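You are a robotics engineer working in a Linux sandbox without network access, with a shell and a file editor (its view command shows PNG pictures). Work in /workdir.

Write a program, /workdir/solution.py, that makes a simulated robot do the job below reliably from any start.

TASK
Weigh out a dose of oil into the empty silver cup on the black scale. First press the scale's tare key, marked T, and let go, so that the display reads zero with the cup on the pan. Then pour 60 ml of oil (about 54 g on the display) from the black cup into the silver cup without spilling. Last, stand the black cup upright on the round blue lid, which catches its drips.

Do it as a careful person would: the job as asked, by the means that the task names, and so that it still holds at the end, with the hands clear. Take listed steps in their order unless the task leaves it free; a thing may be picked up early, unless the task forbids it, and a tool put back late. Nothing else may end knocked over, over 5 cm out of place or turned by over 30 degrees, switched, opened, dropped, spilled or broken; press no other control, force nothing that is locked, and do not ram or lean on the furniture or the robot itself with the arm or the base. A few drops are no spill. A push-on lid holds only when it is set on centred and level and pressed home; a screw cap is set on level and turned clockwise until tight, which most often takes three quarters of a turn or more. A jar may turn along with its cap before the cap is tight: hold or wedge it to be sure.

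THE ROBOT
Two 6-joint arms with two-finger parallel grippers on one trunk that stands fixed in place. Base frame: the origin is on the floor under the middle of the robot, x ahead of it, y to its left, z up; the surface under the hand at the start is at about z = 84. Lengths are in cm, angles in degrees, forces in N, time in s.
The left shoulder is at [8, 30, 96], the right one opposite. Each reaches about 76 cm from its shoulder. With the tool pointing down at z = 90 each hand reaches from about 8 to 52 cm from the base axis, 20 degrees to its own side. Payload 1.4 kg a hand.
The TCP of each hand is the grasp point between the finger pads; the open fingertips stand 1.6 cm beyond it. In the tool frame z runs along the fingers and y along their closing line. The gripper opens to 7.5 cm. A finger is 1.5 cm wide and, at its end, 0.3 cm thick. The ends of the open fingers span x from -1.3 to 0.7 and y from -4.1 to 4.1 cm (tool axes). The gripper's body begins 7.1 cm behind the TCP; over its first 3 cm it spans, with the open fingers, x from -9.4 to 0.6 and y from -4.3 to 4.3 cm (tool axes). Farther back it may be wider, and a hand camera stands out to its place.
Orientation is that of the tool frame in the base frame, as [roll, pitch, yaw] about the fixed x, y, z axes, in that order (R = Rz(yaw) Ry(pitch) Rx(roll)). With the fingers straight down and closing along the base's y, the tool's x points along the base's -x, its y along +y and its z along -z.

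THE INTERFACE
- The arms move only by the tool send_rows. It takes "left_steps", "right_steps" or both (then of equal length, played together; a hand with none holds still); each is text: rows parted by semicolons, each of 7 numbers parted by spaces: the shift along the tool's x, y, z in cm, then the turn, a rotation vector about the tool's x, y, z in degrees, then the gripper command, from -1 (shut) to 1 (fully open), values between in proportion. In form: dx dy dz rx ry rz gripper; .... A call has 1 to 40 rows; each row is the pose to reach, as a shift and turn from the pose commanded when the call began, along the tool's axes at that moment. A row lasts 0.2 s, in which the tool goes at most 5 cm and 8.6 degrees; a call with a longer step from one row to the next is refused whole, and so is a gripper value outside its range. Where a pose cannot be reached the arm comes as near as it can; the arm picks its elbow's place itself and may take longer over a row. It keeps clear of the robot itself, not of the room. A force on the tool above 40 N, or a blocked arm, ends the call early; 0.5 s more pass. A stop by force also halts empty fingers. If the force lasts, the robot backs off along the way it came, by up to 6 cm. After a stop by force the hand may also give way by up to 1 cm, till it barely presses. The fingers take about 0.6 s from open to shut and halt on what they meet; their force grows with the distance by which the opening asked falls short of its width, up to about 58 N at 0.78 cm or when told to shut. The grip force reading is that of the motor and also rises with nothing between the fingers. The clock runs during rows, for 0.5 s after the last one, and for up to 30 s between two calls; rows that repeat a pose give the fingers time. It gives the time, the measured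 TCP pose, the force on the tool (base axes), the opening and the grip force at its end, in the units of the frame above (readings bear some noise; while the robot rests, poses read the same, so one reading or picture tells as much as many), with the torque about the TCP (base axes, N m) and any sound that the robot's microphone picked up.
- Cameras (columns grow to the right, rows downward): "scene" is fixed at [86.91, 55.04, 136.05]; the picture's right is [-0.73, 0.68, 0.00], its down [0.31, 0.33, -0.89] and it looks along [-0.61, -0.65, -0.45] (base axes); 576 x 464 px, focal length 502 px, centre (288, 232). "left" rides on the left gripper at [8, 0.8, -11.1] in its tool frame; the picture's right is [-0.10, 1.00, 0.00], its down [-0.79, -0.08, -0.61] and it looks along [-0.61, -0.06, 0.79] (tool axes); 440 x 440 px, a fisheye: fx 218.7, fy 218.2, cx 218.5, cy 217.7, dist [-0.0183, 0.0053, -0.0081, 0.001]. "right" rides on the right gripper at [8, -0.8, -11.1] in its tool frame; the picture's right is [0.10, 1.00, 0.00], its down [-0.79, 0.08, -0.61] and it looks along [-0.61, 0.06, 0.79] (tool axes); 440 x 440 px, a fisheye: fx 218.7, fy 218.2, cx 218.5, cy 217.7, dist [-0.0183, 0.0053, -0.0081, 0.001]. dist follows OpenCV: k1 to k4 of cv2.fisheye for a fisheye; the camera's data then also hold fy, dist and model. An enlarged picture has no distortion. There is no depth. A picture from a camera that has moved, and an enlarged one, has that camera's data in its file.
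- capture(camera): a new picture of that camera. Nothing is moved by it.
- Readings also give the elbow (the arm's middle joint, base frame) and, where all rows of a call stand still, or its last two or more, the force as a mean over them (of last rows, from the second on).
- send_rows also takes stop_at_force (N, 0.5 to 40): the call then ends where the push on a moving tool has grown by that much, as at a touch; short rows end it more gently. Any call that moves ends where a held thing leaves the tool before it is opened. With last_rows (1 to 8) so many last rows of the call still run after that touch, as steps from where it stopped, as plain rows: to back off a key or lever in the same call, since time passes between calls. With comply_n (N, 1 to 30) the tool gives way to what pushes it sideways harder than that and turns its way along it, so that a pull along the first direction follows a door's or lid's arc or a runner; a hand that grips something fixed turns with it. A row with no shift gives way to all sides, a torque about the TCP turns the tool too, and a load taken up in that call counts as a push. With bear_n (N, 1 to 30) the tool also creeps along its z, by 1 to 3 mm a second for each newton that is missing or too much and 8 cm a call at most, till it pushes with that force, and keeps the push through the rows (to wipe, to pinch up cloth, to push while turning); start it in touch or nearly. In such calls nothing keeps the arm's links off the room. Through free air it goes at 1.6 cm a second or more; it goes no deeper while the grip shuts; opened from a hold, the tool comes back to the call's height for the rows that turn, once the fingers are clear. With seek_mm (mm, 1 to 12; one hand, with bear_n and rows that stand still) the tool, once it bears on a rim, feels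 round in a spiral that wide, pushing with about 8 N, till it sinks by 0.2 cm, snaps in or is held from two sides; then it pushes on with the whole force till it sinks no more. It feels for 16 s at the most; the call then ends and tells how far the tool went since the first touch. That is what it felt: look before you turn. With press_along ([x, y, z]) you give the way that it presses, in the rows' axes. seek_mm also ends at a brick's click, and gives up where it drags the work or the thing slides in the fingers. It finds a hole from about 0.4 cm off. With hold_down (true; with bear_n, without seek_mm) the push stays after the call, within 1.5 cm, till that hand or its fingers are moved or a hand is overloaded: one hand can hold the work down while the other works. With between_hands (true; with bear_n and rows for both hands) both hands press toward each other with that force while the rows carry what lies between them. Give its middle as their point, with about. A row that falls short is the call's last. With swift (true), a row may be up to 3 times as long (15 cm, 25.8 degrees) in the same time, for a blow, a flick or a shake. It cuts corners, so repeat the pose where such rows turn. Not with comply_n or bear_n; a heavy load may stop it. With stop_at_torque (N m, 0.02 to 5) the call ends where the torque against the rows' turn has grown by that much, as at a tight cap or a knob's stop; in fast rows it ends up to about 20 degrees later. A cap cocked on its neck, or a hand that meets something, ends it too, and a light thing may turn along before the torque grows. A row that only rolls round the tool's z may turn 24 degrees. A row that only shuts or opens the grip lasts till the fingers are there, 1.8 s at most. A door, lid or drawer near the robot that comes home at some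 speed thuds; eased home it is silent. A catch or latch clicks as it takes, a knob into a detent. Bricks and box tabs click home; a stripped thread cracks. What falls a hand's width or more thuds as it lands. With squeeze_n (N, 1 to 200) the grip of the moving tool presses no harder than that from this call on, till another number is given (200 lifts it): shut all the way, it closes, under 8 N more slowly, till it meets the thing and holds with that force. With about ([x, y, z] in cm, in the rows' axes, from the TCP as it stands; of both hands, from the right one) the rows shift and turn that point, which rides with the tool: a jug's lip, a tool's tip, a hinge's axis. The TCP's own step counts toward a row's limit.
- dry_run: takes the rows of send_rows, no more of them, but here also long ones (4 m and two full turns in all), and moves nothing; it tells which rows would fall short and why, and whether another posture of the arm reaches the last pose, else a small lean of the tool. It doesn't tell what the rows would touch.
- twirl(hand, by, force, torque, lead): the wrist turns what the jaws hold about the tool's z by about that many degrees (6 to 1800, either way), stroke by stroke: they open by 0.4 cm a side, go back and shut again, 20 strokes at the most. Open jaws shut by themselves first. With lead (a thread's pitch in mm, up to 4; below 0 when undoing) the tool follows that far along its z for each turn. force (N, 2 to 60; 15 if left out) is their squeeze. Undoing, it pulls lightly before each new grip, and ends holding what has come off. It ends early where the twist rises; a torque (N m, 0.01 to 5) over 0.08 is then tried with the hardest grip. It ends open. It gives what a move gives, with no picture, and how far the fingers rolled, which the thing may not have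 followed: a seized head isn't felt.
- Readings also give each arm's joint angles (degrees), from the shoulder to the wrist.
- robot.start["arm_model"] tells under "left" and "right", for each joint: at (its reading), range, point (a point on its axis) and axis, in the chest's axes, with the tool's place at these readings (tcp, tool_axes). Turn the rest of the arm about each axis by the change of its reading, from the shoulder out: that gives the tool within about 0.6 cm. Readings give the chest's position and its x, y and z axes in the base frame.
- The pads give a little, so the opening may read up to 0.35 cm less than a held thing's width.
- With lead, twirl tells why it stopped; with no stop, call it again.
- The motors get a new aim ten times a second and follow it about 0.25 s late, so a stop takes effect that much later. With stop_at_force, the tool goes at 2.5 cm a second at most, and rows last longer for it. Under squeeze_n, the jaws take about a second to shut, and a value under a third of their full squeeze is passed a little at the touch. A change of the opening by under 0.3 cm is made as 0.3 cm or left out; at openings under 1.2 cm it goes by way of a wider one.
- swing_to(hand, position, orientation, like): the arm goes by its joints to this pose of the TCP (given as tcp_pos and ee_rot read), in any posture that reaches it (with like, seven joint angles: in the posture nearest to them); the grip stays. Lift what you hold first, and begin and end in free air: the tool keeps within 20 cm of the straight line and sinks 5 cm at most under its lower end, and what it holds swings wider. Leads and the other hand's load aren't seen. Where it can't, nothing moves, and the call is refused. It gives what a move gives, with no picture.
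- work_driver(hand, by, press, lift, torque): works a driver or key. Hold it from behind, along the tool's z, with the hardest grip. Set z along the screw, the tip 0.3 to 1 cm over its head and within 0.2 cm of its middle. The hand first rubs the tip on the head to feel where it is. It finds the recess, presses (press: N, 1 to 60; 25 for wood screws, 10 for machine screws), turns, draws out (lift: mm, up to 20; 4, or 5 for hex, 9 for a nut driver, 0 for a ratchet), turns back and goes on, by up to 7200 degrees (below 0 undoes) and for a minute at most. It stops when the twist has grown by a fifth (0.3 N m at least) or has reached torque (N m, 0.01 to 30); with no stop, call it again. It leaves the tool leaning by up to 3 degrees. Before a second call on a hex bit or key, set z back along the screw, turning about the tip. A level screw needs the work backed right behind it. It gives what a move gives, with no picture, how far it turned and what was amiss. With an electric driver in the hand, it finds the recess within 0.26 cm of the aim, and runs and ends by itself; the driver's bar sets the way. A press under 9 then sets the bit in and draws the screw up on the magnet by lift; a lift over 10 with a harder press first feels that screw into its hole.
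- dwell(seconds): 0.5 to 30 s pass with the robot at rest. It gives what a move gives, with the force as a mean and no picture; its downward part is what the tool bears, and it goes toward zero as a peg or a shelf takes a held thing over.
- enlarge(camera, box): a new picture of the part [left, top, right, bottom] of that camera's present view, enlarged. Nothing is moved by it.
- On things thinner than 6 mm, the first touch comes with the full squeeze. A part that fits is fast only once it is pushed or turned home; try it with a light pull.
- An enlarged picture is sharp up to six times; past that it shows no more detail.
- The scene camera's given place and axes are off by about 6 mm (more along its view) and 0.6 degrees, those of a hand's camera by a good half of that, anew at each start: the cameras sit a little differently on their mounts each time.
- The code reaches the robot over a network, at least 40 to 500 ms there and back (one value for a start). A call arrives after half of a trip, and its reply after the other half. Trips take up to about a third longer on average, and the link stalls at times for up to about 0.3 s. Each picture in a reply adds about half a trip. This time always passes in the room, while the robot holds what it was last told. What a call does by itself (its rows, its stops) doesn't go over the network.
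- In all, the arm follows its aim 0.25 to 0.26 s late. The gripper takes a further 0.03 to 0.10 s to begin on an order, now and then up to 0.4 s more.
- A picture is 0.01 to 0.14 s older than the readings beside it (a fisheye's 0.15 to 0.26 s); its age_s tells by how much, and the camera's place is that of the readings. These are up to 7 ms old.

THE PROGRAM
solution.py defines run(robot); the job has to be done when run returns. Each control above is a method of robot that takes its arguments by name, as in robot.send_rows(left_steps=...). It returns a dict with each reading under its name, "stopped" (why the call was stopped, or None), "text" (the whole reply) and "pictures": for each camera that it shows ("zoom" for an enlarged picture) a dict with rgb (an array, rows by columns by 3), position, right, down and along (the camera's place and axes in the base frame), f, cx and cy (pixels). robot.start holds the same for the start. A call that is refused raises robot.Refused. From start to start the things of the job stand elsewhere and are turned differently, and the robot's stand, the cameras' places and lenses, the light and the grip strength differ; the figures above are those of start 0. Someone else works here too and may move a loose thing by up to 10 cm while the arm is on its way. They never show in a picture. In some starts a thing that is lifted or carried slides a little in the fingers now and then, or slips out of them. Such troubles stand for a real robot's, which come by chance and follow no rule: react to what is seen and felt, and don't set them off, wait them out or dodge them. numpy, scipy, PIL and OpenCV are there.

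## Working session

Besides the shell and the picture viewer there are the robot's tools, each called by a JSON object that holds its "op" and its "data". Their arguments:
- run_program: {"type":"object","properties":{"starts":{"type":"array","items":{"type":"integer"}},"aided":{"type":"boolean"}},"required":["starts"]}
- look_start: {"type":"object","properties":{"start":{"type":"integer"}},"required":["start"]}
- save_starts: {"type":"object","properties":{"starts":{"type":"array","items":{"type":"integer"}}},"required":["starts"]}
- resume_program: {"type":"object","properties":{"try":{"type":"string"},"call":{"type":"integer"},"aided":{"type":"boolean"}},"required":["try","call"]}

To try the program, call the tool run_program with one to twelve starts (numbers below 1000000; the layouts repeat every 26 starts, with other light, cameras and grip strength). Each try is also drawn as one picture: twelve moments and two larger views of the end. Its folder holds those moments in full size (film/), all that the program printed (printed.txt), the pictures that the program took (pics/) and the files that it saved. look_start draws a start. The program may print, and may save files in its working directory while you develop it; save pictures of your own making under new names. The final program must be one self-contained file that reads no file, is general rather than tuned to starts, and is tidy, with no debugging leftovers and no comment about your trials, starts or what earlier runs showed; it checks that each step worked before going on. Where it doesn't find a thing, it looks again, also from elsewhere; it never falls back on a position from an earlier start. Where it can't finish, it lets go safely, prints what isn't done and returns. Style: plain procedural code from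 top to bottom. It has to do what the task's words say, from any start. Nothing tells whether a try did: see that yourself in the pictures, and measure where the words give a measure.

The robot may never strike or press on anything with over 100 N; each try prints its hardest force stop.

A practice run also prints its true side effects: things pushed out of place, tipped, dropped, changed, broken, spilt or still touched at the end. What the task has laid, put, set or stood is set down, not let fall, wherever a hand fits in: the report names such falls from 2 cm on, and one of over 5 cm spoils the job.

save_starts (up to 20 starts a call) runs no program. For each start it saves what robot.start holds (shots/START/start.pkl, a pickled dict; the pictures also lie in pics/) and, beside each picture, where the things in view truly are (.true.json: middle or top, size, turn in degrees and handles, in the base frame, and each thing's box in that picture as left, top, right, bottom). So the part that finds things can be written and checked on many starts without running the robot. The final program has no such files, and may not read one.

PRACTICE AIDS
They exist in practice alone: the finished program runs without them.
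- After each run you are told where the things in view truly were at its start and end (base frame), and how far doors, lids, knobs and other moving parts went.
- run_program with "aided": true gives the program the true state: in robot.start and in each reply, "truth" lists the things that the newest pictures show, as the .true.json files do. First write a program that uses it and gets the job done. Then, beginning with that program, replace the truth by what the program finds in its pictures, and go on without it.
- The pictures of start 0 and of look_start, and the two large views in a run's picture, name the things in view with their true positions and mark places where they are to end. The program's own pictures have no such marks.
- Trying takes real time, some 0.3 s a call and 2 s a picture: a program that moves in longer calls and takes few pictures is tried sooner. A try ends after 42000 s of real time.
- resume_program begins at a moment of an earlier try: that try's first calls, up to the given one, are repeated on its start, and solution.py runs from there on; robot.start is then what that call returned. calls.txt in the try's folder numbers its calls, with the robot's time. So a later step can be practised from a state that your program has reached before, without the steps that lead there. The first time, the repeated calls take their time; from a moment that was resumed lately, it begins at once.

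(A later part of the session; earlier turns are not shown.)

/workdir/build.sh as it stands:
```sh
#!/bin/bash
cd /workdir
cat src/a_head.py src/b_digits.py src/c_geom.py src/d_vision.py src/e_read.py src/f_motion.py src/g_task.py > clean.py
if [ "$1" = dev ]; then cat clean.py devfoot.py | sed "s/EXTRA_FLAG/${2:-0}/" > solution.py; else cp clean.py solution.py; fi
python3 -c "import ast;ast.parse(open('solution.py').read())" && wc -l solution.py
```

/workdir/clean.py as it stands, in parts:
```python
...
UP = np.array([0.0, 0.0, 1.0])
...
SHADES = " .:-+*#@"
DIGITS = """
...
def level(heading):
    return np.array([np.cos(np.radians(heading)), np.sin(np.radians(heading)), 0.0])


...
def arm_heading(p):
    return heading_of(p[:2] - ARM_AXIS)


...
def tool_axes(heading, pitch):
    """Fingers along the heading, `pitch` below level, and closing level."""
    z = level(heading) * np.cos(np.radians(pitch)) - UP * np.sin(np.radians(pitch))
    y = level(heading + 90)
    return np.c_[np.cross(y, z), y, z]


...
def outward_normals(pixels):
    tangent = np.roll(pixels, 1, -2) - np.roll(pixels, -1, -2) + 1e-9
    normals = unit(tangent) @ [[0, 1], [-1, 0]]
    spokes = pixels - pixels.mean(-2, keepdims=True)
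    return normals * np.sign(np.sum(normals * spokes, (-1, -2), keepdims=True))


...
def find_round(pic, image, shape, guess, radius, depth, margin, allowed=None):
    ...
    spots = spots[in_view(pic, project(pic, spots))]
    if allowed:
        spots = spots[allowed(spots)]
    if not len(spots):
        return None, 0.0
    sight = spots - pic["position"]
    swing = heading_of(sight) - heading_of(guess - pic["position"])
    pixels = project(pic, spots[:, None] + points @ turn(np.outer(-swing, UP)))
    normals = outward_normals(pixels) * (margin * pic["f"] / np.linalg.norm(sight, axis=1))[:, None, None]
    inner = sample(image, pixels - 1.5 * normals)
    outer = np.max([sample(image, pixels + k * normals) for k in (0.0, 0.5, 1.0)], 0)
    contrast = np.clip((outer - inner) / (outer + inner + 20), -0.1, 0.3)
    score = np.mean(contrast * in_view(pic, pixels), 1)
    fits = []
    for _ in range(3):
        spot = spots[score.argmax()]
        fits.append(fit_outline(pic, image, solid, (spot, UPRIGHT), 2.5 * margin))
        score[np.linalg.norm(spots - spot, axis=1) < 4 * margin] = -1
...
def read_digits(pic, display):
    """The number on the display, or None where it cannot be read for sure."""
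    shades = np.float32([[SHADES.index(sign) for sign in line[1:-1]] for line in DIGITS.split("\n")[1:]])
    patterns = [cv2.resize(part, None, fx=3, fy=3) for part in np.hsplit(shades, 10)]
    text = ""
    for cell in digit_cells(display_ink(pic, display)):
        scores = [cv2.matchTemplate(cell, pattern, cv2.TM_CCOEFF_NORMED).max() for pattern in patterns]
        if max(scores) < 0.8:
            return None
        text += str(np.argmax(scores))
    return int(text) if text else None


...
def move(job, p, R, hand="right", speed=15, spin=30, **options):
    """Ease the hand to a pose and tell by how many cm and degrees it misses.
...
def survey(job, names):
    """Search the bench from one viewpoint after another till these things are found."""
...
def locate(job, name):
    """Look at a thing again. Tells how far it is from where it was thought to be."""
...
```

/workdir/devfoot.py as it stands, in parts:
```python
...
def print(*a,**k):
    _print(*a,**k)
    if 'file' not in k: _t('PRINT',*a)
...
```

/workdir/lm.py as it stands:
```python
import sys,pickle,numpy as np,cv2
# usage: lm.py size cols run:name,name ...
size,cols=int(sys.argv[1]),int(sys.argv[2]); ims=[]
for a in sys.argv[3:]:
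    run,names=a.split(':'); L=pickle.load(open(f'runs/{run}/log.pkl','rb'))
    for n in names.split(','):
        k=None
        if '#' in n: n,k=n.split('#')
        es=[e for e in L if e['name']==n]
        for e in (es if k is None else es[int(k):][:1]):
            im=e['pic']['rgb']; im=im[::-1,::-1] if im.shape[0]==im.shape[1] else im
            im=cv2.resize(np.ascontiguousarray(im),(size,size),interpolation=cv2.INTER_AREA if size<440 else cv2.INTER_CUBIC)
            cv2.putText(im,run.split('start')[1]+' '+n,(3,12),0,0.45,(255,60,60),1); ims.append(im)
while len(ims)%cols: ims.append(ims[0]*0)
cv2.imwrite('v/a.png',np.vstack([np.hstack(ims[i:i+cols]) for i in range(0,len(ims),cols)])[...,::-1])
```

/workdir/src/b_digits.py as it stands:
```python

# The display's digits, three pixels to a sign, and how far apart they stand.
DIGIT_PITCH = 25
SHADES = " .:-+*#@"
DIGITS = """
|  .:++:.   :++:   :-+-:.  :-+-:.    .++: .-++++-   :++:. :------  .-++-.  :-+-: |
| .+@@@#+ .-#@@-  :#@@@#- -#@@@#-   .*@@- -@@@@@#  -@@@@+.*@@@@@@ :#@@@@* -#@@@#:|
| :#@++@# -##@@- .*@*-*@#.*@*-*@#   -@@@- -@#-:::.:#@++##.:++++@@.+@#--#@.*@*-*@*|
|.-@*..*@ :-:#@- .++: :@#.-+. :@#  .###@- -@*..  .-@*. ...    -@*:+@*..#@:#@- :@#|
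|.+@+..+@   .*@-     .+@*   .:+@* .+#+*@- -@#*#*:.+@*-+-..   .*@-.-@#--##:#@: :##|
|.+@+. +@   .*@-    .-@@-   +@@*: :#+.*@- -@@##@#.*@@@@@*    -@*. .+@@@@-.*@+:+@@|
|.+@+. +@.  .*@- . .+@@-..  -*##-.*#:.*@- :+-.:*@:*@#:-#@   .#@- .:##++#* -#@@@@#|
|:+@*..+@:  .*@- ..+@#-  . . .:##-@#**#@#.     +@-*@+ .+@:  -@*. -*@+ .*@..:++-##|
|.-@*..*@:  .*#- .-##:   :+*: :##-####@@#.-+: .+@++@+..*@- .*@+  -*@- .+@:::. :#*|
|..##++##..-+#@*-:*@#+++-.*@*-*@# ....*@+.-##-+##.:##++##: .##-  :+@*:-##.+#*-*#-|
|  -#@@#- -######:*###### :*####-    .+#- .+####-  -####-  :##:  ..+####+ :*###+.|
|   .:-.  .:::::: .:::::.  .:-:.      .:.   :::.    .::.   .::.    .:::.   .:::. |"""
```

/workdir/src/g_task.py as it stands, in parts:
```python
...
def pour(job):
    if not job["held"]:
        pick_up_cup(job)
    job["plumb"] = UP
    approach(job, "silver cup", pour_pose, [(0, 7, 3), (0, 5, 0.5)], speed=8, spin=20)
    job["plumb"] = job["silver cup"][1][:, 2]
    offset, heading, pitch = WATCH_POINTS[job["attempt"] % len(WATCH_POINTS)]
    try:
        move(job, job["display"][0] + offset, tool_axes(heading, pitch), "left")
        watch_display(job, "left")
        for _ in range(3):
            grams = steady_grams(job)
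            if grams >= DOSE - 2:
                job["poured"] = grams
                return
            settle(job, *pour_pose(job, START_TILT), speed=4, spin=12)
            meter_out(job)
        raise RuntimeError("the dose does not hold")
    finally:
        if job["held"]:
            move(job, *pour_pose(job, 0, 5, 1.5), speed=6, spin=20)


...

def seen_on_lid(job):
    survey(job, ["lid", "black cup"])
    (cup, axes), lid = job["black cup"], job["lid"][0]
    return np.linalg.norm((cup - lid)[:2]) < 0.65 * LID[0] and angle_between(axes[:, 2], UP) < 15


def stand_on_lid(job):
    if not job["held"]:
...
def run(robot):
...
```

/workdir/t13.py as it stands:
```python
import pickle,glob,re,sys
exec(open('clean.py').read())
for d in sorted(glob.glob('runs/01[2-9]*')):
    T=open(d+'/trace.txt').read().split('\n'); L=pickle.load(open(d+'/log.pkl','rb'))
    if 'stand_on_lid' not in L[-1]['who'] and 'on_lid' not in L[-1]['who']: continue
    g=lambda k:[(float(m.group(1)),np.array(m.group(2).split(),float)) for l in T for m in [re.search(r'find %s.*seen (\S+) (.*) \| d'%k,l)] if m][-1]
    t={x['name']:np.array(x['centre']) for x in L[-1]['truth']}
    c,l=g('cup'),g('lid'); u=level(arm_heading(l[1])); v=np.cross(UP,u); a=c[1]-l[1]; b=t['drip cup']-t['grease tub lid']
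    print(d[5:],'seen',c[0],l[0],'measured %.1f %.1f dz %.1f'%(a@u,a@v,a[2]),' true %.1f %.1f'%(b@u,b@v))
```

```bash
cd /workdir; python3 lm.py 300 4 018_start41:64,65,66,67,68,69,70,62; python3 rep.py -f 012 013 015 016 | grep '|' | sed 's/.*\(.\{70\}\)$/\1/'
```

```text
46,47,47 |64 48,50,51,52,52,53,53 |64.5 53,53 |65 53,54,54 |26.5 55,55
42 |61.5 44,48,49,49 |62 50,51,52,52 |62.5 53,53 |63 54,54 |26.5 53,53
48,49,47,47 |61 47,49,50,50 |62 51,51 |62.5 52,53,53,54,54 |26.5 55,55
47,47 |62.5 47,49,51,51 |63 52,52 |63.5 53,53,54 |64 55,55 |26.5 56,56
52,52 |63.5 53,53 |64 54,52,52,52,52 |64.5 52,54,55 |65 55 |26.5 56,56
4 |60 44,45,46,46 |61.5 47,49,50,51,52,52 |62 52,53,54,55,55 |26 55,55
6,47,47 |62 48,49,50,50 |62.5 51,51 |63 52,53,53,54 |63.5 54 |27 54,54
43,45,46,47,47 |62 49,50,51,51 |62.5 51,53,53 |63 54,55,55 |26.5 56,56
,48,49,49 |61.5 49,50,50 |62.5 50,51,51 |63 51,52,53,54,54 |26.5 55,55
 |62.5 47,48,48 |63.5 49,50,51,52,52,52,53,53 |64 53,54,54 |26.5 54,54
9,49 |61.5 49,50,50 |62 50,51,52 |62.5 52,53,53 |63 53,54,54 |27 55,55
,50 |61.5 51,49,49 |62.5 49,50,51,52,52 |63 53,53,53,54,54 |26.5 54,54
|60.5 46,48,49,50,50 |61 50,50 |61.5 51,52,52 |62 53,54,54 |26.5 55,55
,49,49 |62 50,50 |62.5 50,51,51 |63.5 52,53,53,53,54,55,55 |26.5 55,55
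|63 45,47,48,49,50,51,51 |63.5 52,52 |64 53,53,53,54,55,55 |26.5 55,55
50,50 |63.5 51,51 |64 52,52 |64.5 52,53,53 |65 54,55,56,56 |26.5 57,57
49,49 |61 49,50,51,51 |61.5 51,52,52 |62 53,53 |62.5 54,54 |26.5 55,55
5,46,46 |60.5 47,49,49 |61 50,51,51 |61.5 52,53,53 |62 54,54 |26 55,55
 |59.5 49,49 |60.5 50,51,51 |61 52,52 |61.5 53,55,56,57,57 |26.5 55,55
|62.5 45,46 |63 47,48,49,49 |63.5 50,51,51 |64 51,52,53,53 |26.5 53,53
 |59.5 34,37,38,39,39 |62 40,42,43,43 |63.5 47,51,53,54,54 |26.5 54,54
43,44,45,45 |61 44,45,46,46 |62 48,50,51,51 |62.5 52,53,53 |26.5 54,54
 45,47,48,48 |61.5 49,51 |62 52 |61.5 52 |62.5 52,53,54,54 |26.5 54,54
```

View /workdir/v/a.png

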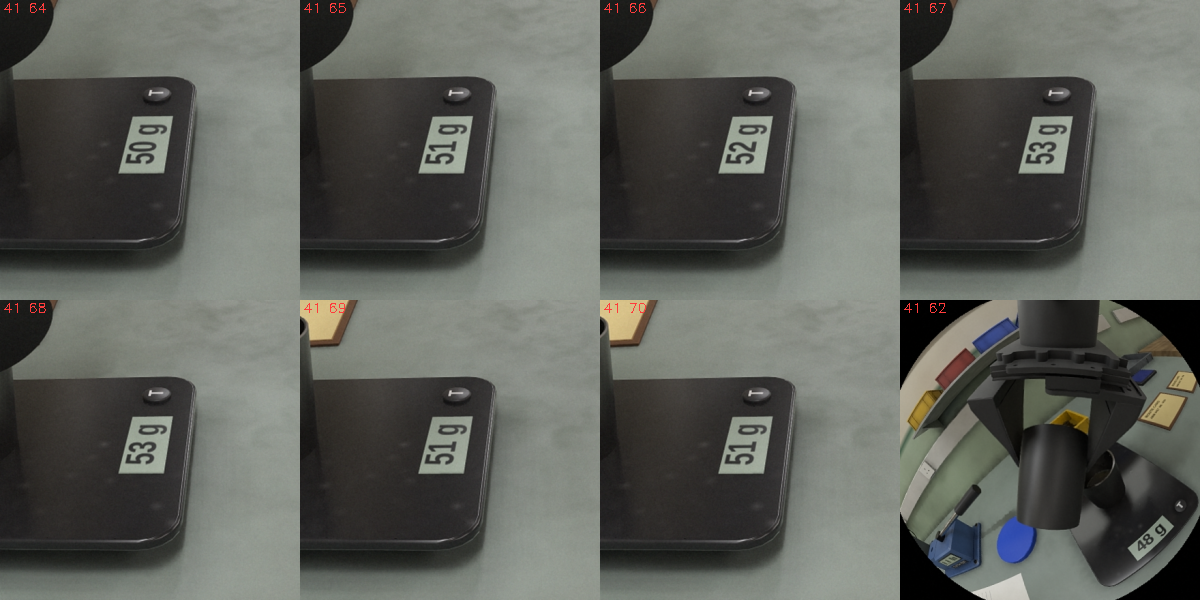

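```bash
cd /workdir; python3 - <<'E'
import pickle
L=pickle.load(open('runs/018_start41/log.pkl','rb'))
for t in L[-1]['truth']:
    if 'cup' in t['name'] or 'scale' in t['name'] or 'lid' in t['name']: print(t)
E
ls runs/018_start41 runs/018_start41/film; python3 - <<'E'
import pickle,glob,subprocess
a=[]
for r in ['016_start25','016_start19','013_start14','013_start15','015_start47','014_start23','016_start73','018_start41']:
    L=pickle.load(open(f'/workdir/runs/{r}/log.pkl','rb')); a.append(f"{r}:{L[-1]['name']}")
subprocess.run(['python3','lm.py','340','4']+a,cwd='/workdir')
E
```

```text
{'name': 'kitchen scale tare button', 'centre': [39.4, -12.5, 85.9], 'handles': [[39.4, -12.5, 86.1]], 'moves': 'slides', 'axis': [0.0, 0.0, -1.0], 'now': -0.0, 'shut_open': [0.0, 0.2]}
{'name': 'drip cup', 'centre': [55.3, 14.3, 89.2], 'size': [6.4, 6.2, 8.0], 'yaw': 169.0, 'tilt': 0, 'foot_top_z': [85.2, 93.2]}
{'name': 'oil cup', 'centre': [49.8, -7.0, 89.3], 'size': [6.4, 6.2, 7.0], 'yaw': 0.0, 'tilt': 0, 'foot_top_z': [85.8, 92.8]}
{'name': 'grease tub lid', 'centre': [55.0, 14.0, 84.6], 'size': [11.6, 11.6, 1.2], 'yaw': 0.0, 'tilt': 0, 'foot_top_z': [84.0, 85.2]}
{'name': 'counting scale', 'centre': [48.0, -7.0, 84.9], 'size': [17.0, 22.0, 1.8], 'yaw': -90.0, 'tilt': 0, 'foot_top_z': [84.0, 85.8]}
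runs/018_start41:
calls.txt
film
film.png
ink.pkl
log.pkl
pics
printed.txt
solution.py
trace.txt

runs/018_start41/film:
00_0s.png
01_18s.png
02_37s.png
03_60s.png
04_79s.png
05_97s.png
06_123s.png
07_147s.png
08_174s.png
09_205s.png
10_241s.png
11_275s.png
```

View /workdir/v/a.png

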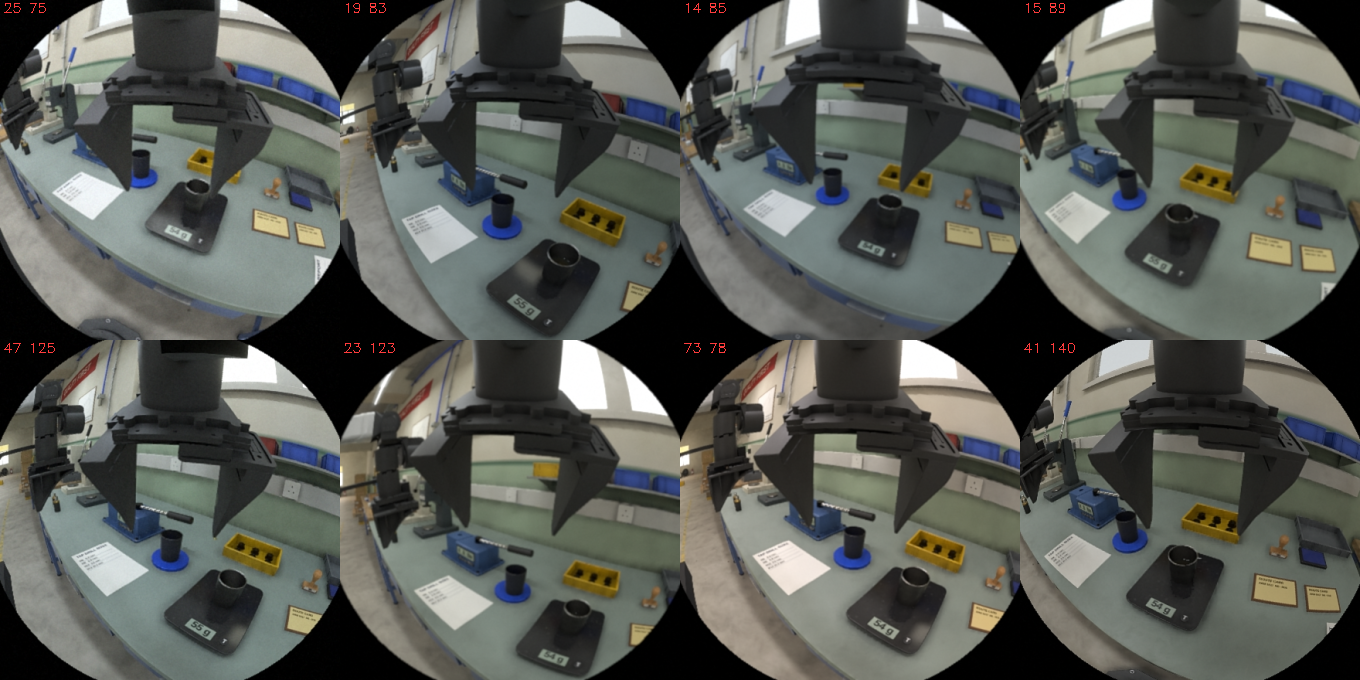

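```bash
cd /workdir; python3 - <<'E'
import re
def sub(f,a,b):
    s=open(f).read(); assert s.count(a)==1,(f,a); open(f,'w').write(s.replace(a,b))
sub('src/g_task.py','''def seen_on_lid(job):
    survey(job, ["lid", "black cup"])
''','''def seen_on_lid(job):
    """Look at both between the open fingers, from well above them."""
    heading = arm_heading(job["lid"][0])
    move(job, job["lid"][0] - 16 * level(heading) + 24 * UP, tool_axes(heading, 55))
    locate(job, "lid")
    locate(job, "black cup")
''')
sub('src/g_task.py','''    if not job["held"]:
        if seen_on_lid(job):''','''    if not job["held"]:
        survey(job, ["lid", "black cup"])
        if seen_on_lid(job):''')
sub('src/d_vision.py','''    normals = outward_normals(pixels) * (margin * pic["f"] / np.linalg.norm(sight, axis=1))[:, None, None]
''','''    margins = margin * pic["f"] / np.linalg.norm(sight, axis=1)
    normals = outward_normals(pixels) * margins[:, None, None]
''')
sub('src/e_read.py','''    shades = np.float32([[SHADES.index(sign) for sign in line[1:-1]] for line in DIGITS.split("\\n")[1:]])
''','''    lines = DIGITS.split("\\n")[1:]
    shades = np.float32([[SHADES.index(sign) for sign in line[1:-1]] for line in lines])
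''')
sub('src/e_read.py','''        scores = [cv2.matchTemplate(cell, pattern, cv2.TM_CCOEFF_NORMED).max() for pattern in patterns]
''','''        scores = [cv2.matchTemplate(cell, digit, cv2.TM_CCOEFF_NORMED).max() for digit in patterns]
''')
E
./build.sh dev 0; awk 'length>100{print FILENAME": "FNR": "length}' clean.py; grep -n -B3 -A2 '^# -----' clean.py | head -80; python3 - <<'E'
import ast,re
s=open('/workdir/clean.py').read()
t=ast.parse(s)
names=[n.name for n in t.body if isinstance(n,ast.FunctionDef)]
for n in t.body:
    if isinstance(n,ast.Assign):
        for x in ast.walk(n.targets[0]):
            if isinstance(x,ast.Name): names.append(x.id)
print([n for n in names if len(re.findall(r'\b'+n+r'\b',s))<2])
print([m.start() for m in re.finditer(r'\n\n\n\n',s)])
E
```

```text
927 solution.py
61-|  -#@@#- -######:*###### :*####-    .+#- .+####-  -####-  :##:  ..+####+ :*###+.|
62-|   .:-.  .:::::: .:::::.  .:-:.      .:.   :::.    .::.   .::.    .:::.   .:::. |"""
63-
64:# ---------------------------------------------------------------- geometry
65-
66-def turn(vector):
--
122-    return np.linalg.norm(np.maximum(beyond, 0), axis=-1) + np.minimum(beyond.max(-1), 0)
123-
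124-
125:# ---------------------------------------------------------------- pictures
126-
127-def project(pic, points):
--
353-    return int(text) if text else None
354-
355-
356:# ---------------------------------------------------------------- moving
357-
358-def pose(job, hand="right"):
--
450-    return p + R @ job["held"][0], R @ job["held"][1]
451-
452-
453:# ---------------------------------------------------------------- looking
454-
455-def look(job, hand="right"):
--
597-    return grams
598-
599-
600:# ---------------------------------------------------------------- taring
601-
602-def over_key(job, height):
--
622-    raise RuntimeError("the display does not read zero")
623-
624-
625:# ---------------------------------------------------------------- handling the black cup
626-
627-def before_cup(job, back, up, pitch=GRIP_PITCH):
--
693-        set_down(job, *standing(job, job["spot"]))
694-
695-
696:# ---------------------------------------------------------------- pouring
697-
698-def pour_pose(job, tilt, short=0.0, up=0.0):
--
762-            move(job, *pour_pose(job, 0, 5, 1.5), speed=6, spin=20)
763-
764-
765:# ---------------------------------------------------------------- the lid
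766-
767-def over_lid(job, back, up):
--
793-        raise RuntimeError("the black cup does not stand on the lid")
794-
795-
796:# ---------------------------------------------------------------- the job
797-
798-def carry_out(job, step):
['run']
[14304]
```

```bash
cd /workdir; echo >> src/b_digits.py; python3 - <<'E'
s=open('/workdir/src/d_vision.py').read().rstrip('\n')+'\n'; open('/workdir/src/d_vision.py','w').write(s)
s=open('/workdir/src/e_read.py').read().lstrip('\n'); open('/workdir/src/e_read.py','w').write('\n\n'+s)
E
./build.sh dev 0; python3 -c "
import re;s=open('clean.py').read();print([m.start() for m in re.finditer(r'\n\n\n\n',s)], len(re.findall(r'[^\n]\n\ndef ',s)))"
```

```text
927 solution.py
[] 9
```

{"op": "run_program", "data": {"starts": [49,51,33,65], "aided": true}}

```text
start 49: the program ran to its end; ended at 181 s after 176 calls; force stops 0; side effects: none; picture: runs/019_start49/film.png
truly, at the start (base frame, cm): kitchen scale tare button middle [49.4, -12.5, 85.9], slid to -0.0 (shut 0.0, open 0.2); drip cup middle [44.8, 7.2, 88.0], turned 155.0 degrees; oil cup middle [59.8, -7.0, 89.3], turned 0.0 degrees; grease tub lid middle [65.0, 14.0, 84.6], turned 0.0 degrees; drill chart middle [49.0, 25.0, 84.0], its own corners [[42.2, 14.1, 84.0], [56.9, 14.9, 84.0], [55.8, 35.9, 84.0], [41.1, 35.1, 84.0]], 100% lying open; inspection bench middle drawer middle [55.0, 35.0, 68.2], slid to 0.0 (shut 0.0, open 38.0); route card pasted on hardboard middle [65.0, -31.0, 84.2], turned -86.0 degrees; counting scale middle [58.0, -7.0, 84.9], turned -90.0 degrees; test report middle [49.5, -58.0, 84.0], its own corners [[41.7, -68.2, 84.0], [56.5, -68.8, 84.0], [57.3, -47.8, 84.0], [42.5, -47.2, 84.0]], 100% lying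 open; route card pasted on hardboard middle [65.0, -47.0, 84.2], turned -86.0 degrees; inspection bench right drawer middle [55.0, -12.0, 68.2], slid to 0.0 (shut 0.0, open 38.0); clutch tester lever middle [71.0, 23.6, 95.4], turned to -0.0 degrees (shut 0.0, open 70.0); rubber stamp middle [80.0, -31.0, 87.9], turned -90.0 degrees
truly, at the end (base frame, cm): kitchen scale tare button middle [49.4, -12.5, 85.9], slid to -0.0 (shut 0.0, open 0.2); drip cup middle [65.1, 14.0, 89.2], turned 149.0 degrees; oil cup middle [59.8, -7.0, 89.3], turned 0.0 degrees; grease tub lid middle [65.0, 14.1, 84.6], turned 0.0 degrees; drill chart middle [49.0, 25.0, 84.0], its own corners [[42.2, 14.1, 84.0], [56.9, 14.9, 84.0], [55.8, 35.9, 84.0], [41.1, 35.1, 84.0]], 100% lying open; counting scale middle [58.0, -7.0, 84.9], turned -90.0 degrees; clutch tester lever middle [71.0, 23.6, 95.4], turned to -0.0 degrees (shut 0.0, open 70.0); inspection bench middle drawer middle [55.0, 35.0, 68.2], slid to 0.0 (shut 0.0, open 38.0); flange nut middle [83.2, -1.0, 85.2], turned -70.0 degrees; route card pasted on hardboard middle [65.0, -31.0, 84.2], turned -86.0 degrees; flange nut middle [83.2, -7.0, 85.2], turned -87.0 degrees
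truly, parts that move: kitchen scale tare button slides from 0 (shut) to 2 (open) mm: -0 at the start, -0 to 0.4 on the way, -0 at the end; inspection bench middle drawer slides from 0 (shut) to 380 (open) mm: 0 at the start, 0 to 0 on the way, 0 at the end; inspection bench right drawer slides from 0 (shut) to 380 (open) mm: 0 at the start, 0 to 0 on the way, 0 at the end; clutch tester lever turns from 0 (shut) to 70 (open) degrees: -0 at the start, -0 to -0 on the way, -0 at the end
Done: the display read 54 g.

start 51: the program ran to its end; ended at 189 s after 180 calls; force stops 0; side effects: none; picture: runs/019_start51/film.png
truly, at the start (base frame, cm): kitchen scale tare button middle [49.4, -17.5, 85.9], slid to -0.0 (shut 0.0, open 0.2); drip cup middle [44.7, 4.0, 88.0], turned 8.0 degrees; oil cup middle [59.8, -12.0, 89.3], turned 0.0 degrees; grease tub lid middle [65.0, 9.0, 84.6], turned 0.0 degrees; drill chart middle [49.0, 20.0, 84.0], its own corners [[42.2, 9.1, 84.0], [56.9, 9.9, 84.0], [55.8, 30.9, 84.0], [41.1, 30.1, 84.0]], 100% lying open; inspection bench middle drawer middle [55.0, 30.0, 68.2], slid to 0.0 (shut 0.0, open 38.0); counting scale middle [58.0, -12.0, 84.9], turned -90.0 degrees; route card pasted on hardboard middle [65.0, -36.0, 84.2], turned -86.0 degrees; inspection bench right drawer middle [55.0, -17.0, 68.2], slid to 0.0 (shut 0.0, open 38.0); route card pasted on hardboard middle [65.0, -52.0, 84.2], turned -86.0 degrees; clutch tester lever middle [71.0, 18.6, 95.4], turned to -0.0 degrees (shut 0.0, open 70.0); test report middle [49.5, -63.0, 84.0], its own corners [[41.7, -73.2, 84.0], [56.5, -73.8, 84.0], [57.3, -52.8, 84.0], [42.5, -52.2, 84.0]], 100% lying open; rubber stamp middle [80.0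, -36.0, 87.9], turned -90.0 degrees
truly, at the end (base frame, cm): kitchen scale tare button middle [49.4, -17.5, 85.9], slid to -0.0 (shut 0.0, open 0.2); drip cup middle [65.3, 9.2, 89.2], turned 0.0 degrees; oil cup middle [59.8, -12.0, 89.3], turned 0.0 degrees; grease tub lid middle [65.0, 9.0, 84.6], turned 0.0 degrees; drill chart middle [49.0, 20.0, 84.0], its own corners [[42.2, 9.1, 84.0], [56.9, 9.9, 84.0], [55.8, 30.9, 84.0], [41.1, 30.1, 84.0]], 100% lying open; counting scale middle [58.0, -12.0, 84.9], turned -90.0 degrees; clutch tester lever middle [71.0, 18.6, 95.4], turned to -0.0 degrees (shut 0.0, open 70.0); inspection bench middle drawer middle [55.0, 30.0, 68.2], slid to 0.0 (shut 0.0, open 38.0)
truly, parts that move: kitchen scale tare button slides from 0 (shut) to 2 (open) mm: -0 at the start, -0 to 2 on the way, -0 at the end; inspection bench middle drawer slides from 0 (shut) to 380 (open) mm: 0 at the start, 0 to 0 on the way, 0 at the end; inspection bench right drawer slides from 0 (shut) to 380 (open) mm: 0 at the start, 0 to 0 on the way, 0 at the end; clutch tester lever turns from 0 (shut) to 70 (open) degrees: -0 at the start, -0 to -0 on the way, -0 at the end
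Done: the display read 53 g.

start 33: the program ran to its end; ended at 285 s after 231 calls; force stops 0; side effects: none; picture: runs/019_start33/film.png
truly, at the start (base frame, cm): kitchen scale tare button middle [49.4, -12.5, 85.9], slid to -0.0 (shut 0.0, open 0.2); drip cup middle [41.8, 4.3, 88.0], turned -107.0 degrees; oil cup middle [59.8, -7.0, 89.3], turned 0.0 degrees; grease tub lid middle [65.0, 14.0, 84.6], turned 0.0 degrees; drill chart middle [49.0, 25.0, 84.0], its own corners [[42.2, 14.1, 84.0], [56.9, 14.9, 84.0], [55.8, 35.9, 84.0], [41.1, 35.1, 84.0]], 100% lying open; route card pasted on hardboard middle [65.0, -31.0, 84.2], turned -86.0 degrees; inspection bench middle drawer middle [55.0, 35.0, 68.2], slid to 0.0 (shut 0.0, open 38.0); counting scale middle [58.0, -7.0, 84.9], turned -90.0 degrees; test report middle [49.5, -58.0, 84.0], its own corners [[41.7, -68.2, 84.0], [56.5, -68.8, 84.0], [57.3, -47.8, 84.0], [42.5, -47.2, 84.0]], 100% lying open; route card pasted on hardboard middle [65.0, -47.0, 84.2], turned -86.0 degrees; inspection bench right drawer middle [55.0, -12.0, 68.2], slid to 0.0 (shut 0.0, open 38.0); clutch tester lever middle [71.0, 23.6, 95.4], turned to -0.0 degrees (shut 0.0, open 70.0); rubber stamp middle [80.0, -31.0, 87.9], turned -90.0 degrees
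truly, at the end (base frame, cm): kitchen scale tare button middle [49.4, -12.5, 85.9], slid to -0.0 (shut 0.0, open 0.2); drip cup middle [65.6, 14.1, 89.2], turned -115.0 degrees; oil cup middle [59.8, -7.0, 89.3], turned 0.0 degrees; grease tub lid middle [65.0, 14.0, 84.6], turned 0.0 degrees; drill chart middle [49.0, 25.0, 84.0], its own corners [[42.2, 14.1, 84.0], [56.9, 14.9, 84.0], [55.8, 35.9, 84.0], [41.1, 35.1, 84.0]], 100% lying open; counting scale middle [58.0, -7.0, 84.9], turned -90.0 degrees; clutch tester lever middle [71.0, 23.6, 95.4], turned to -0.0 degrees (shut 0.0, open 70.0); inspection bench middle drawer middle [55.0, 35.0, 68.2], slid to 0.0 (shut 0.0, open 38.0); route card pasted on hardboard middle [65.0, -31.0, 84.2], turned -86.0 degrees
truly, parts that move: kitchen scale tare button slides from 0 (shut) to 2 (open) mm: -0 at the start, -0 to 0.7 on the way, -0 at the end; inspection bench middle drawer slides from 0 (shut) to 380 (open) mm: 0 at the start, 0 to 0 on the way, 0 at the end; inspection bench right drawer slides from 0 (shut) to 380 (open) mm: 0 at the start, 0 to 0 on the way, 0 at the end; clutch tester lever turns from 0 (shut) to 70 (open) degrees: -0 at the start, -0 to -0 on the way, -0 at the end
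pour: the black cup has slid too far in the fingers
pour: the black cup slipped out of the fingers
Done: the display read 55 g.

start 65: the program ran to its end; ended at 197 s after 199 calls; force stops 0; side effects: none; picture: runs/019_start65/film.png
truly, at the start (base frame, cm): kitchen scale tare button middle [39.4, -22.5, 85.9], slid to -0.0 (shut 0.0, open 0.2); drip cup middle [31.0, -6.0, 88.0], turned 179.0 degrees; oil cup middle [49.8, -17.0, 89.3], turned 0.0 degrees; grease tub lid middle [55.0, 4.0, 84.6], turned 0.0 degrees; counting scale middle [48.0, -17.0, 84.9], turned -90.0 degrees; drill chart middle [39.0, 15.0, 84.0], its own corners [[32.2, 4.1, 84.0], [46.9, 4.9, 84.0], [45.8, 25.9, 84.0], [31.1, 25.1, 84.0]], 100% lying open; route card pasted on hardboard middle [55.0, -41.0, 84.2], turned -86.0 degrees; clutch tester lever middle [61.0, 13.6, 95.4], turned to -0.0 degrees (shut 0.0, open 70.0); route card pasted on hardboard middle [55.0, -57.0, 84.2], turned -86.0 degrees; rubber stamp middle [70.0, -41.0, 87.9], turned -90.0 degrees; flange nut middle [73.2, -23.0, 85.2], turned -79.0 degrees; flange nut middle [73.2, -17.0, 85.2], turned -87.0 degrees; test report middle [39.5, -68.0, 84.0], its own corners [[31.7, -78.2, 84.0], [46.5, -78.8, 84.0], [47.3, -57.8, 84.0], [32.5, -57.2, 84.0]], 100% lying open; nut tray middle [76.0, -17.0, 86.0], turned -90.0 degrees; flange nut middle [73.2, -11.0, 85.2], turned -70.0 degrees; flange nut middle [78.8, -23.0, 85.2], turned -78.0 degrees
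truly, at the end (base frame, cm): kitchen scale tare button middle [39.4, -22.5, 85.9], slid to -0.0 (shut 0.0, open 0.2); drip cup middle [54.9, 3.8, 89.2], turned 160.0 degrees; oil cup middle [49.8, -17.0, 89.3], turned 0.0 degrees; grease tub lid middle [55.0, 4.0, 84.6], turned 0.0 degrees; drill chart middle [39.0, 15.0, 84.0], its own corners [[32.2, 4.1, 84.0], [46.9, 4.9, 84.0], [45.8, 25.9, 84.0], [31.1, 25.1, 84.0]], 100% lying open; counting scale middle [48.0, -17.0, 84.9], turned -90.0 degrees; clutch tester lever middle [61.0, 13.6, 95.4], turned to -0.0 degrees (shut 0.0, open 70.0); flange nut middle [73.2, -11.0, 85.2], turned -70.0 degrees; flange nut middle [73.2, -17.0, 85.2], turned -87.0 degrees; nut tray middle [76.0, -17.0, 86.0], turned -90.0 degrees; flange nut middle [73.2, -23.0, 85.2], turned -79.0 degrees; flange nut middle [78.8, -11.0, 85.2], turned -110.0 degrees; second short gas spring rod middle [38.0, 71.0, 90.5], slid to -0.0 (shut 0.0, open 1.8)
truly, parts that move: kitchen scale tare button slides from 0 (shut) to 2 (open) mm: -0 at the start, -0 to 1 on the way, -0 at the end; clutch tester lever turns from 0 (shut) to 70 (open) degrees: -0 at the start, -0 to -0 on the way, -0 at the end; inspection bench middle drawer slides from 0 (shut) to 380 (open) mm: 0 at the start, 0 to 0 on the way, 0 at the end; second short gas spring rod slides from 0 (shut) to 18 (open) mm: -0 at the start, -0 to -0 on the way, -0 at the end; inspection bench right drawer slides from 0 (shut) to 380 (open) mm: 0 at the start, 0 to 0 on the way, 0 at the end
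Done: the display read 55 g.
```

```bash
cd /workdir; sed -i 's/01\[2-9\]\*/019*/' t13.py; python3 t13.py; python3 rep.py -f 019; grep -n -v "GRAMS\|track" runs/019_start33/trace.txt | sed -n 40,125p | cut -c1-200
```

```text
019_start33 seen 0.99 0.82 measured 0.5 -0.1 dz 4.7  true 0.5 -0.3
019_start49 seen 0.99 0.81 measured -0.2 -0.1 dz 5.0  true 0.0 -0.1
019_start51 seen 1.0 0.83 measured 0.4 -0.1 dz 4.5  true 0.4 -0.0
019_start65 seen 1.0 0.81 measured -0.5 -0.2 dz 5.3  true -0.2 -0.1
019_start33 cup 0.91 mouth 1.00 lid 0.82 follow 0.43 track 0.38 ocr 0.93/0.12 holds 7 stops 2 wide 0 lip -0.4..-0.1 side -0.3..0.1 clear 2.4
    ['101.8   STOP stopped in row 6 (right hand): the held thing left the tool; the commanded pose is now the measur', "252.4   TEXT ['left hand out of reach, approached as far as the arm can: row 21 (row 21: joint 4 at its end (1"]
     |49.5 6 |52 13 |54 18 |57 27,31,32,34,34 |59 34,38,40,40 |61 42,44,45,45 |62.5 47,49,50,51,51 |63 51,52,52 |63.5 53,54,54 |26 55,55
019_start49 cup 0.92 mouth 1.00 lid 0.81 follow 0.50 track 0.24 ocr 0.94/0.14 holds 2 stops 1 wide 0 lip 0.3..0.5 side 0.2..0.5 clear 1.1
     |50 3 |52.5 9 |55 15 |57 22 |59.5 31,36,37,38,38 |62 40,42,43,44,45,43,43 |63.5 44,45,47,47 |64.5 48,49,50,50 |65 51,52,53,53 |26.5 54,54
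019_start51 cup 1.00 mouth 1.00 lid 0.83 follow 0.56 track 0.37 ocr 0.93/0.13 holds 2 stops 1 wide 0 lip 0.1..0.4 side -0.5..-0.1 clear 1.7
     |49 6 |52 13 |54 20 |56.5 28 |57 32,34,35,35 |59 38,41,43 |59.5 44,44 |60.5 45,48,48 |61.5 49,49 |62.5 51 |62 53,54,54 |26.5 53,53
019_start65 cup 0.95 mouth 1.00 lid 0.81 follow 0.54 track 0.27 ocr 0.93/0.14 holds 3 stops 1 wide 0 lip 0.1..0.3 side -0.3..-0.1 clear 1.3
     |52.5 7 |54.5 12 |57 20 |59.5 28,31,32,33,34,35,35 |62 38,42,43,44,45,45 |63 46,47,48,48 |64 48,49,50,48,48 |65 48,49,50,51,51 |65.5 51,52,53,54,54 |26.5 55,55
42:  45.3   find cup r 4 seen 0.95 41.9 4.3 89.6 | d -0.4 -0.4 -0.0 | lean 0.3 -2.7 0.1
43:  47.2 move r 38.8 1.4 91.4 | err -0.41 -0.35 -0.44 | -0.8 0.6 0.3 | sag -0.4 -0.1 -0.2 | F -5 -4 2 | w 7.5 settle<approach<pick_up_cup
44:  48.6 move r 38.8 1.4 91.4 | err 0.04 -0.01 -0.06 | -0.3 -0.1 0.0 | sag -0.3 -0.1 -0.3 | F -2 -3 0 | w 7.5 settle<approach<pick_up_cup
45:  48.6   pic 10 right look<locate<approach
46:  48.6   find cup r 4 seen 0.98 41.7 4.5 89.4 | d -0.2 0.2 -0.1 | lean 0.1 -2.2 -0.2
47:  51.5 move r 41.5 4.3 91.4 | err 0.27 0.08 0.32 | 0.7 -1.0 -0.0 | sag -0.0 0.0 0.0 | F -3 -4 1 | w 7.5 settle<pick_up_cup<pour
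48:  52.6 move r 41.5 4.3 91.4 | err -0.04 -0.01 -0.14 | -0.2 0.2 -0.1 | sag -0.1 -0.0 -0.1 | F -2 -2 -0 | w 7.5 settle<pick_up_cup<pour
49:  55.2 send 41.38 4.35 91.26 | sag -0.1 0.0 -0.2 | -0.0 0.1 0.5 | F -1 -2 0 | w 6.17 ([84.0, 92.0], 0) set_fingers<pick_up_cup<pour
50:  55.2   HOLD -0.25 0.08 1.83 | -0.0 -0.4 -0.1
51:  55.2   pic 11 right look<pick_up_cup<pour
52:  55.2   follow 0.7 seen 0.82 d 0.02 -0.18 -0.09 | 0.0 -0.7 0.0
53:  57.9 move r 41.4 4.3 94.3 | err -0.20 -0.28 -1.25 | -1.4 1.4 -0.0 | sag -0.3 -0.3 -1.4 | F 1 0 -4 | w 6.2 settle<pick_up_cup<pour
54:  59.3 move r 41.4 4.3 94.3 | err -0.18 -0.29 -0.91 | -1.2 1.2 -0.1 | sag -0.5 -0.5 -2.3 | F 1 2 -3 | w 6.2 settle<pick_up_cup<pour
55:  60.6 move r 41.4 4.3 94.3 | err -0.12 -0.12 -0.47 | -0.9 0.9 -0.2 | sag -0.6 -0.7 -2.8 | F -0 -1 -4 | w 6.2 settle<pick_up_cup<pour
56:  60.6   pic 12 right look<pick_up_cup<pour
57:  60.6   follow 0.7 seen 0.43 d -0.69 -0.18 -0.78 | 0.2 -0.2 -0.1
58:  60.6   HOLD 0.34 0.26 3.64 | -0.0 -1.5 -0.0
59:  60.6 PRINT pour: the black cup has slid too far in the fingers
60:  62.3 move l 34.0 30.0 106.0 | err 0.08 -0.03 -0.16 | -0.2 0.2 0.1 | sag 0.4 -0.3 -0.6 | F 2 0 -1 | w 6.2 park_left
61:  63.7 move r 41.5 4.8 94.2 | err 0.02 -0.03 0.55 | 0.6 -0.4 -0.1 | sag -0.6 -0.7 -2.2 | F -2 -2 -1 | w 6.19 settle<set_down<put_cup_back
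62:  64.8 move r 41.5 4.8 94.2 | err -0.03 0.11 0.45 | 0.5 -0.4 -0.1 | sag -0.6 -0.6 -1.8 | F -2 -3 -0 | w 6.19 settle<set_down<put_cup_back
63:  66.0 move r 41.5 4.8 94.2 | err -0.06 0.13 0.10 | 0.2 -0.2 0.3 | sag -0.7 -0.4 -1.7 | F -4 -4 1 | w 6.19 settle<set_down<put_cup_back
64:  67.1 send 41.63 5.00 94.13 | sag -0.5 -0.4 -1.3 | -2.0 2.5 0.2 | F -1 -1 0 | w 6.19 ([84.9, 93.3], 3) set_down<put_cup_back
65:  68.3 send 41.71 5.05 93.72 | sag -0.5 -0.3 -1.2 | -2.0 2.4 0.1 | F -0 -0 1 | w 6.19 ([84.5, 92.9], 3) set_down<put_cup_back
66:  69.5 send 41.73 5.11 93.19 | sag -0.4 -0.3 -1.2 | -2.0 2.4 0.1 | F -2 -1 1 | w 6.19 ([84.0, 92.4], 3) set_down<put_cup_back
67:  70.7 send 41.84 5.20 93.18 | sag -0.3 -0.2 -0.7 | -1.3 1.7 0.1 | F 0 2 1 | w 6.2 ([83.9, 92.5], 4) set_down<put_cup_back
68:  71.9 send 41.96 5.39 93.16 | sag -0.2 0.0 -0.3 | -0.7 1.1 0.2 | F -0 -1 2 | w 6.2 ([83.9, 92.5], 4) set_down<put_cup_back
69:  74.0 send 42.07 5.48 93.49 | sag -0.1 0.1 0.1 | 0.1 0.3 0.2 | F 0 0 1 | w 7.5 ([84.0, 92.0], 0) set_fingers<set_down<put_cup_back
70:  77.0 move r 42.1 5.5 104.0 | err 0.18 0.03 -1.10 | -0.7 0.7 -0.0 | sag 0.1 0.1 -1.0 | F 1 0 -3 | w 7.5 rise<set_down<put_cup_back
71:  78.4 move r 42.2 5.5 104.0 | err 0.00 0.01 0.01 | 0.0 0.0 0.0 | sag 0.1 0.1 -1.0 | F 0 -1 -3 | w 7.5 rise
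72:  78.4   can_reach True off 0
73:  80.8 move r 33.8 -2.6 101.5 | err 0.19 0.08 1.04 | 0.7 -0.6 0.1 | sag 0.3 0.2 0.0 | F 1 1 -1 | w 7.5 pick_up_cup<pour
74:  80.8   pic 13 right look<locate<pick_up_cup
75:  80.8   find cup r 4 seen 1.00 43.1 5.3 89.6 | d 0.8 0.1 0.1 | lean -0.2 -2.3 -0.0
76:  80.8   can_reach True off 0
77:  82.8 move r 35.2 -1.7 102.3 | err -0.32 -0.18 -0.15 | 0.1 -0.0 0.2 | sag -0.0 0.0 -0.1 | F 1 -2 -0 | w 7.5 settle<approach<pick_up_cup
78:  84.0 move r 35.2 -1.7 102.3 | err 0.05 0.11 0.08 | 0.1 -0.1 0.2 | sag 0.0 0.1 -0.0 | F -0 -1 -1 | w 7.5 settle<approach<pick_up_cup
79:  84.0   pic 14 right look<locate<approach
80:  84.0   find cup r 4 seen 1.00 43.2 5.3 89.5 | d 0.1 0.0 -0.1 | lean 0.1 -2.8 0.1
81:  86.4 move r 37.0 -0.4 94.2 | err 0.03 0.10 0.37 | -0.1 0.1 -0.4 | sag 0.0 0.2 0.3 | F -0 -0 2 | w 7.5 settle<approach<pick_up_cup
82:  87.5 move r 37.0 -0.4 94.2 | err -0.01 -0.05 -0.09 | 0.3 0.1 -0.2 | sag 0.0 0.2 0.2 | F -3 -1 3 | w 7.5 settle<approach<pick_up_cup
83:  87.5   pic 15 right look<locate<approach
84:  87.5   find cup r 4 seen 0.98 42.6 5.0 89.5 | d -0.6 -0.3 0.0 | lean 0.3 -2.5 -0.1
85:  89.6 move r 39.5 2.1 91.4 | err -0.28 -0.33 -0.40 | -0.4 0.3 -0.2 | sag -0.2 -0.1 -0.2 | F -2 -2 1 | w 7.5 settle<approach<pick_up_cup
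86:  90.8 move r 39.5 2.1 91.4 | err 0.11 0.18 0.29 | 0.3 -0.4 0.1 | sag -0.1 0.0 0.1 | F -2 -2 0 | w 7.5 settle<approach<pick_up_cup
87:  91.9 move r 39.5 2.1 91.4 | err 0.08 0.12 -0.01 | 0.0 -0.1 0.0 | sag -0.0 0.2 0.1 | F -2 -2 0 | w 7.5 settle<approach<pick_up_cup
88:  91.9   pic 16 right look<locate<approach
89:  91.9   find cup r 4 seen 0.99 42.3 5.1 89.4 | d -0.2 0.1 -0.1 | lean 0.3 -2.3 -0.1
90:  94.9 move r 42.1 5.0 91.4 | err -0.01 -0.16 -0.07 | -0.1 -0.2 0.1 | sag -0.1 0.0 0.1 | F -2 -4 0 | w 7.5 settle<pick_up_cup<pour
91:  97.3 send 42.09 4.84 91.31 | sag -0.1 0.0 0.0 | 0.1 0.3 0.3 | F -2 -3 2 | w 6.17 ([84.0, 92.0], 0) set_fingers<pick_up_cup<pour
92:  97.3   HOLD -0.31 -0.08 1.90 | 0.0 -0.3 0.2
93:  97.3   pic 17 right look<pick_up_cup<pour
94:  97.3   follow 0.7 seen 0.80 d -0.00 -0.32 -0.07 | 0.0 -0.3 -0.1
95:  97.3   HOLD -0.29 0.24 1.98 | 0.0 -0.5 0.2
96:  99.8 move r 42.1 4.8 94.3 | err -0.58 -0.60 -2.65 | -2.7 2.8 -0.0 | sag -0.6 -0.6 -2.6 | F -0 -0 -5 | w 6.17 settle<pick_up_cup<pour
97: 101.8 move r 42.1 4.8 94.3 | err 0.11 0.02 -0.17 | -0.6 0.5 -0.1 | sag -0.5 -0.5 -2.8 | F 1 1 -5 | w 6.17 settle<pick_up_cup<pour
98: 101.8   pic 18 right look<pick_up_cup<pour
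99: 101.8   follow 0.7 seen 0.83 d -0.00 -0.01 0.00 | 0.1 0.0 -0.0
100: 101.8   STOP stopped in row 6 (right hand): the held thing left the tool; the commanded pose is now the measured one
101: 104.7 PRINT pour: the black cup slipped out of the fingers
102: 105.8 move l 34.0 30.0 106.0 | err 0.12 0.02 -0.02 | -0.1 -0.2 0.1 | sag 0.5 -0.3 -0.5 | F 1 -0 1 | w 0.0 park_left
103: 107.2 move r 42.8 5.5 104.0 | err -0.01 0.00 -0.89 | -0.6 0.6 -0.1 | sag -0.0 0.0 -0.9 | F -1 -2 -4 | w 0.0 rise
104: 107.2   can_reach True off 0
105: 109.6 move r 34.5 -2.0 102.1 | err 0.27 0.09 0.76 | 0.5 -0.6 0.1 | sag 0.3 0.1 -0.1 | F 2 2 -1 | w 7.48 pick_up_cup<pour
106: 109.6   pic 19 right look<locate<pick_up_cup
107: 109.6   find cup r 4 seen 1.00 45.2 3.3 89.7 | d 2.8 -1.9 0.3 | lean 0.1 -2.5 0.0
108: 109.6   can_reach True off 0
109: 111.7 move r 36.8 -3.4 102.3 | err -0.51 -0.14 0.08 | 0.2 0.1 0.4 | sag -0.2 -0.0 -0.1 | F -5 -3 -3 | w 7.48 settle<approach<pick_up_cup
110: 112.8 move r 36.8 -3.4 102.3 | err -0.12 0.04 -0.04 | -0.1 0.1 0.0 | sag -0.4 0.0 -0.1 | F -2 -1 -1 | w 7.48 settle<approach<pick_up_cup
111: 112.8   pic 20 right look<locate<approach
112: 112.8   find cup r 4 seen 0.99 45.3 3.0 89.5 | d 0.1 -0.3 -0.2 | lean -0.1 -3.0 -0.1
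113: 115.2 move r 38.8 -2.3 94.1 | err 0.30 0.02 0.42 | 0.4 -0.2 -0.5 | sag -0.1 0.0 0.3 | F -0 2 2 | w 7.48 settle<approach<pick_up_cup
114: 116.4 move r 38.8 -2.3 94.1 | err 0.11 -0.03 0.03 | 0.0 -0.0 -0.2 | sag 0.0 -0.0 0.3 | F -2 -1 3 | w 7.48 settle<approach<pick_up_cup
115: 116.4   pic 21 right look<locate<approach
116: 116.4   find cup r 4 seen 0.91 44.5 2.9 89.5 | d -0.8 -0.1 -0.0 | lean 0.2 -2.7 -0.1
117: 118.3 move r 41.2 0.2 91.3 | err -0.30 -0.23 -0.42 | -0.7 0.2 0.2 | sag -0.3 -0.2 -0.1 | F -1 -4 2 | w 7.48 settle<approach<pick_up_cup
118: 119.5 move r 41.2 0.2 91.3 | err 0.14 0.14 0.08 | 0.1 -0.2 -0.0 | sag -0.1 -0.1 0.0 | F -2 -2 0 | w 7.48 settle<approach<pick_up_cup
119: 119.5   pic 22 right look<locate<approach
120: 119.5   find cup r 4 seen 0.97 44.2 3.1 89.4 | d -0.3 0.2 -0.0 | lean 0.2 -3.0 -0.1
121: 122.3 move r 44.0 2.9 91.4 | err 0.08 -0.06 0.21 | 0.3 -0.2 0.1 | sag -0.0 -0.2 0.2 | F -4 -5 1 | w 7.48 settle<pick_up_cup<pour
122: 124.8 send 44.03 2.96 91.69 | sag -0.0 -0.1 0.3 | 0.2 -0.4 0.2 | F -2 -2 1 | w 6.26 ([84.0, 92.0], 0) set_fingers<pick_up_cup<pour
123: 124.8   HOLD -0.12 -0.03 2.28 | 0.0 0.4 -0.2
124: 124.8   pic 23 right look<pick_up_cup<pour
125: 124.8   follow 0.7 seen 0.79 d -0.01 -0.30 -0.12 | 0.1 0.0 -0.1
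126: 124.8   HOLD -0.11 0.27 2.40 | 0.0 0.4 -0.1
127: 127.3 move r 44.0 3.0 94.7 | err -0.58 -0.61 -2.69 | -2.6 2.9 0.1 | sag -0.6 -0.7 -2.4 | F -0 -0 -4 | w 6.26 settle<pick_up_cup<pour
```

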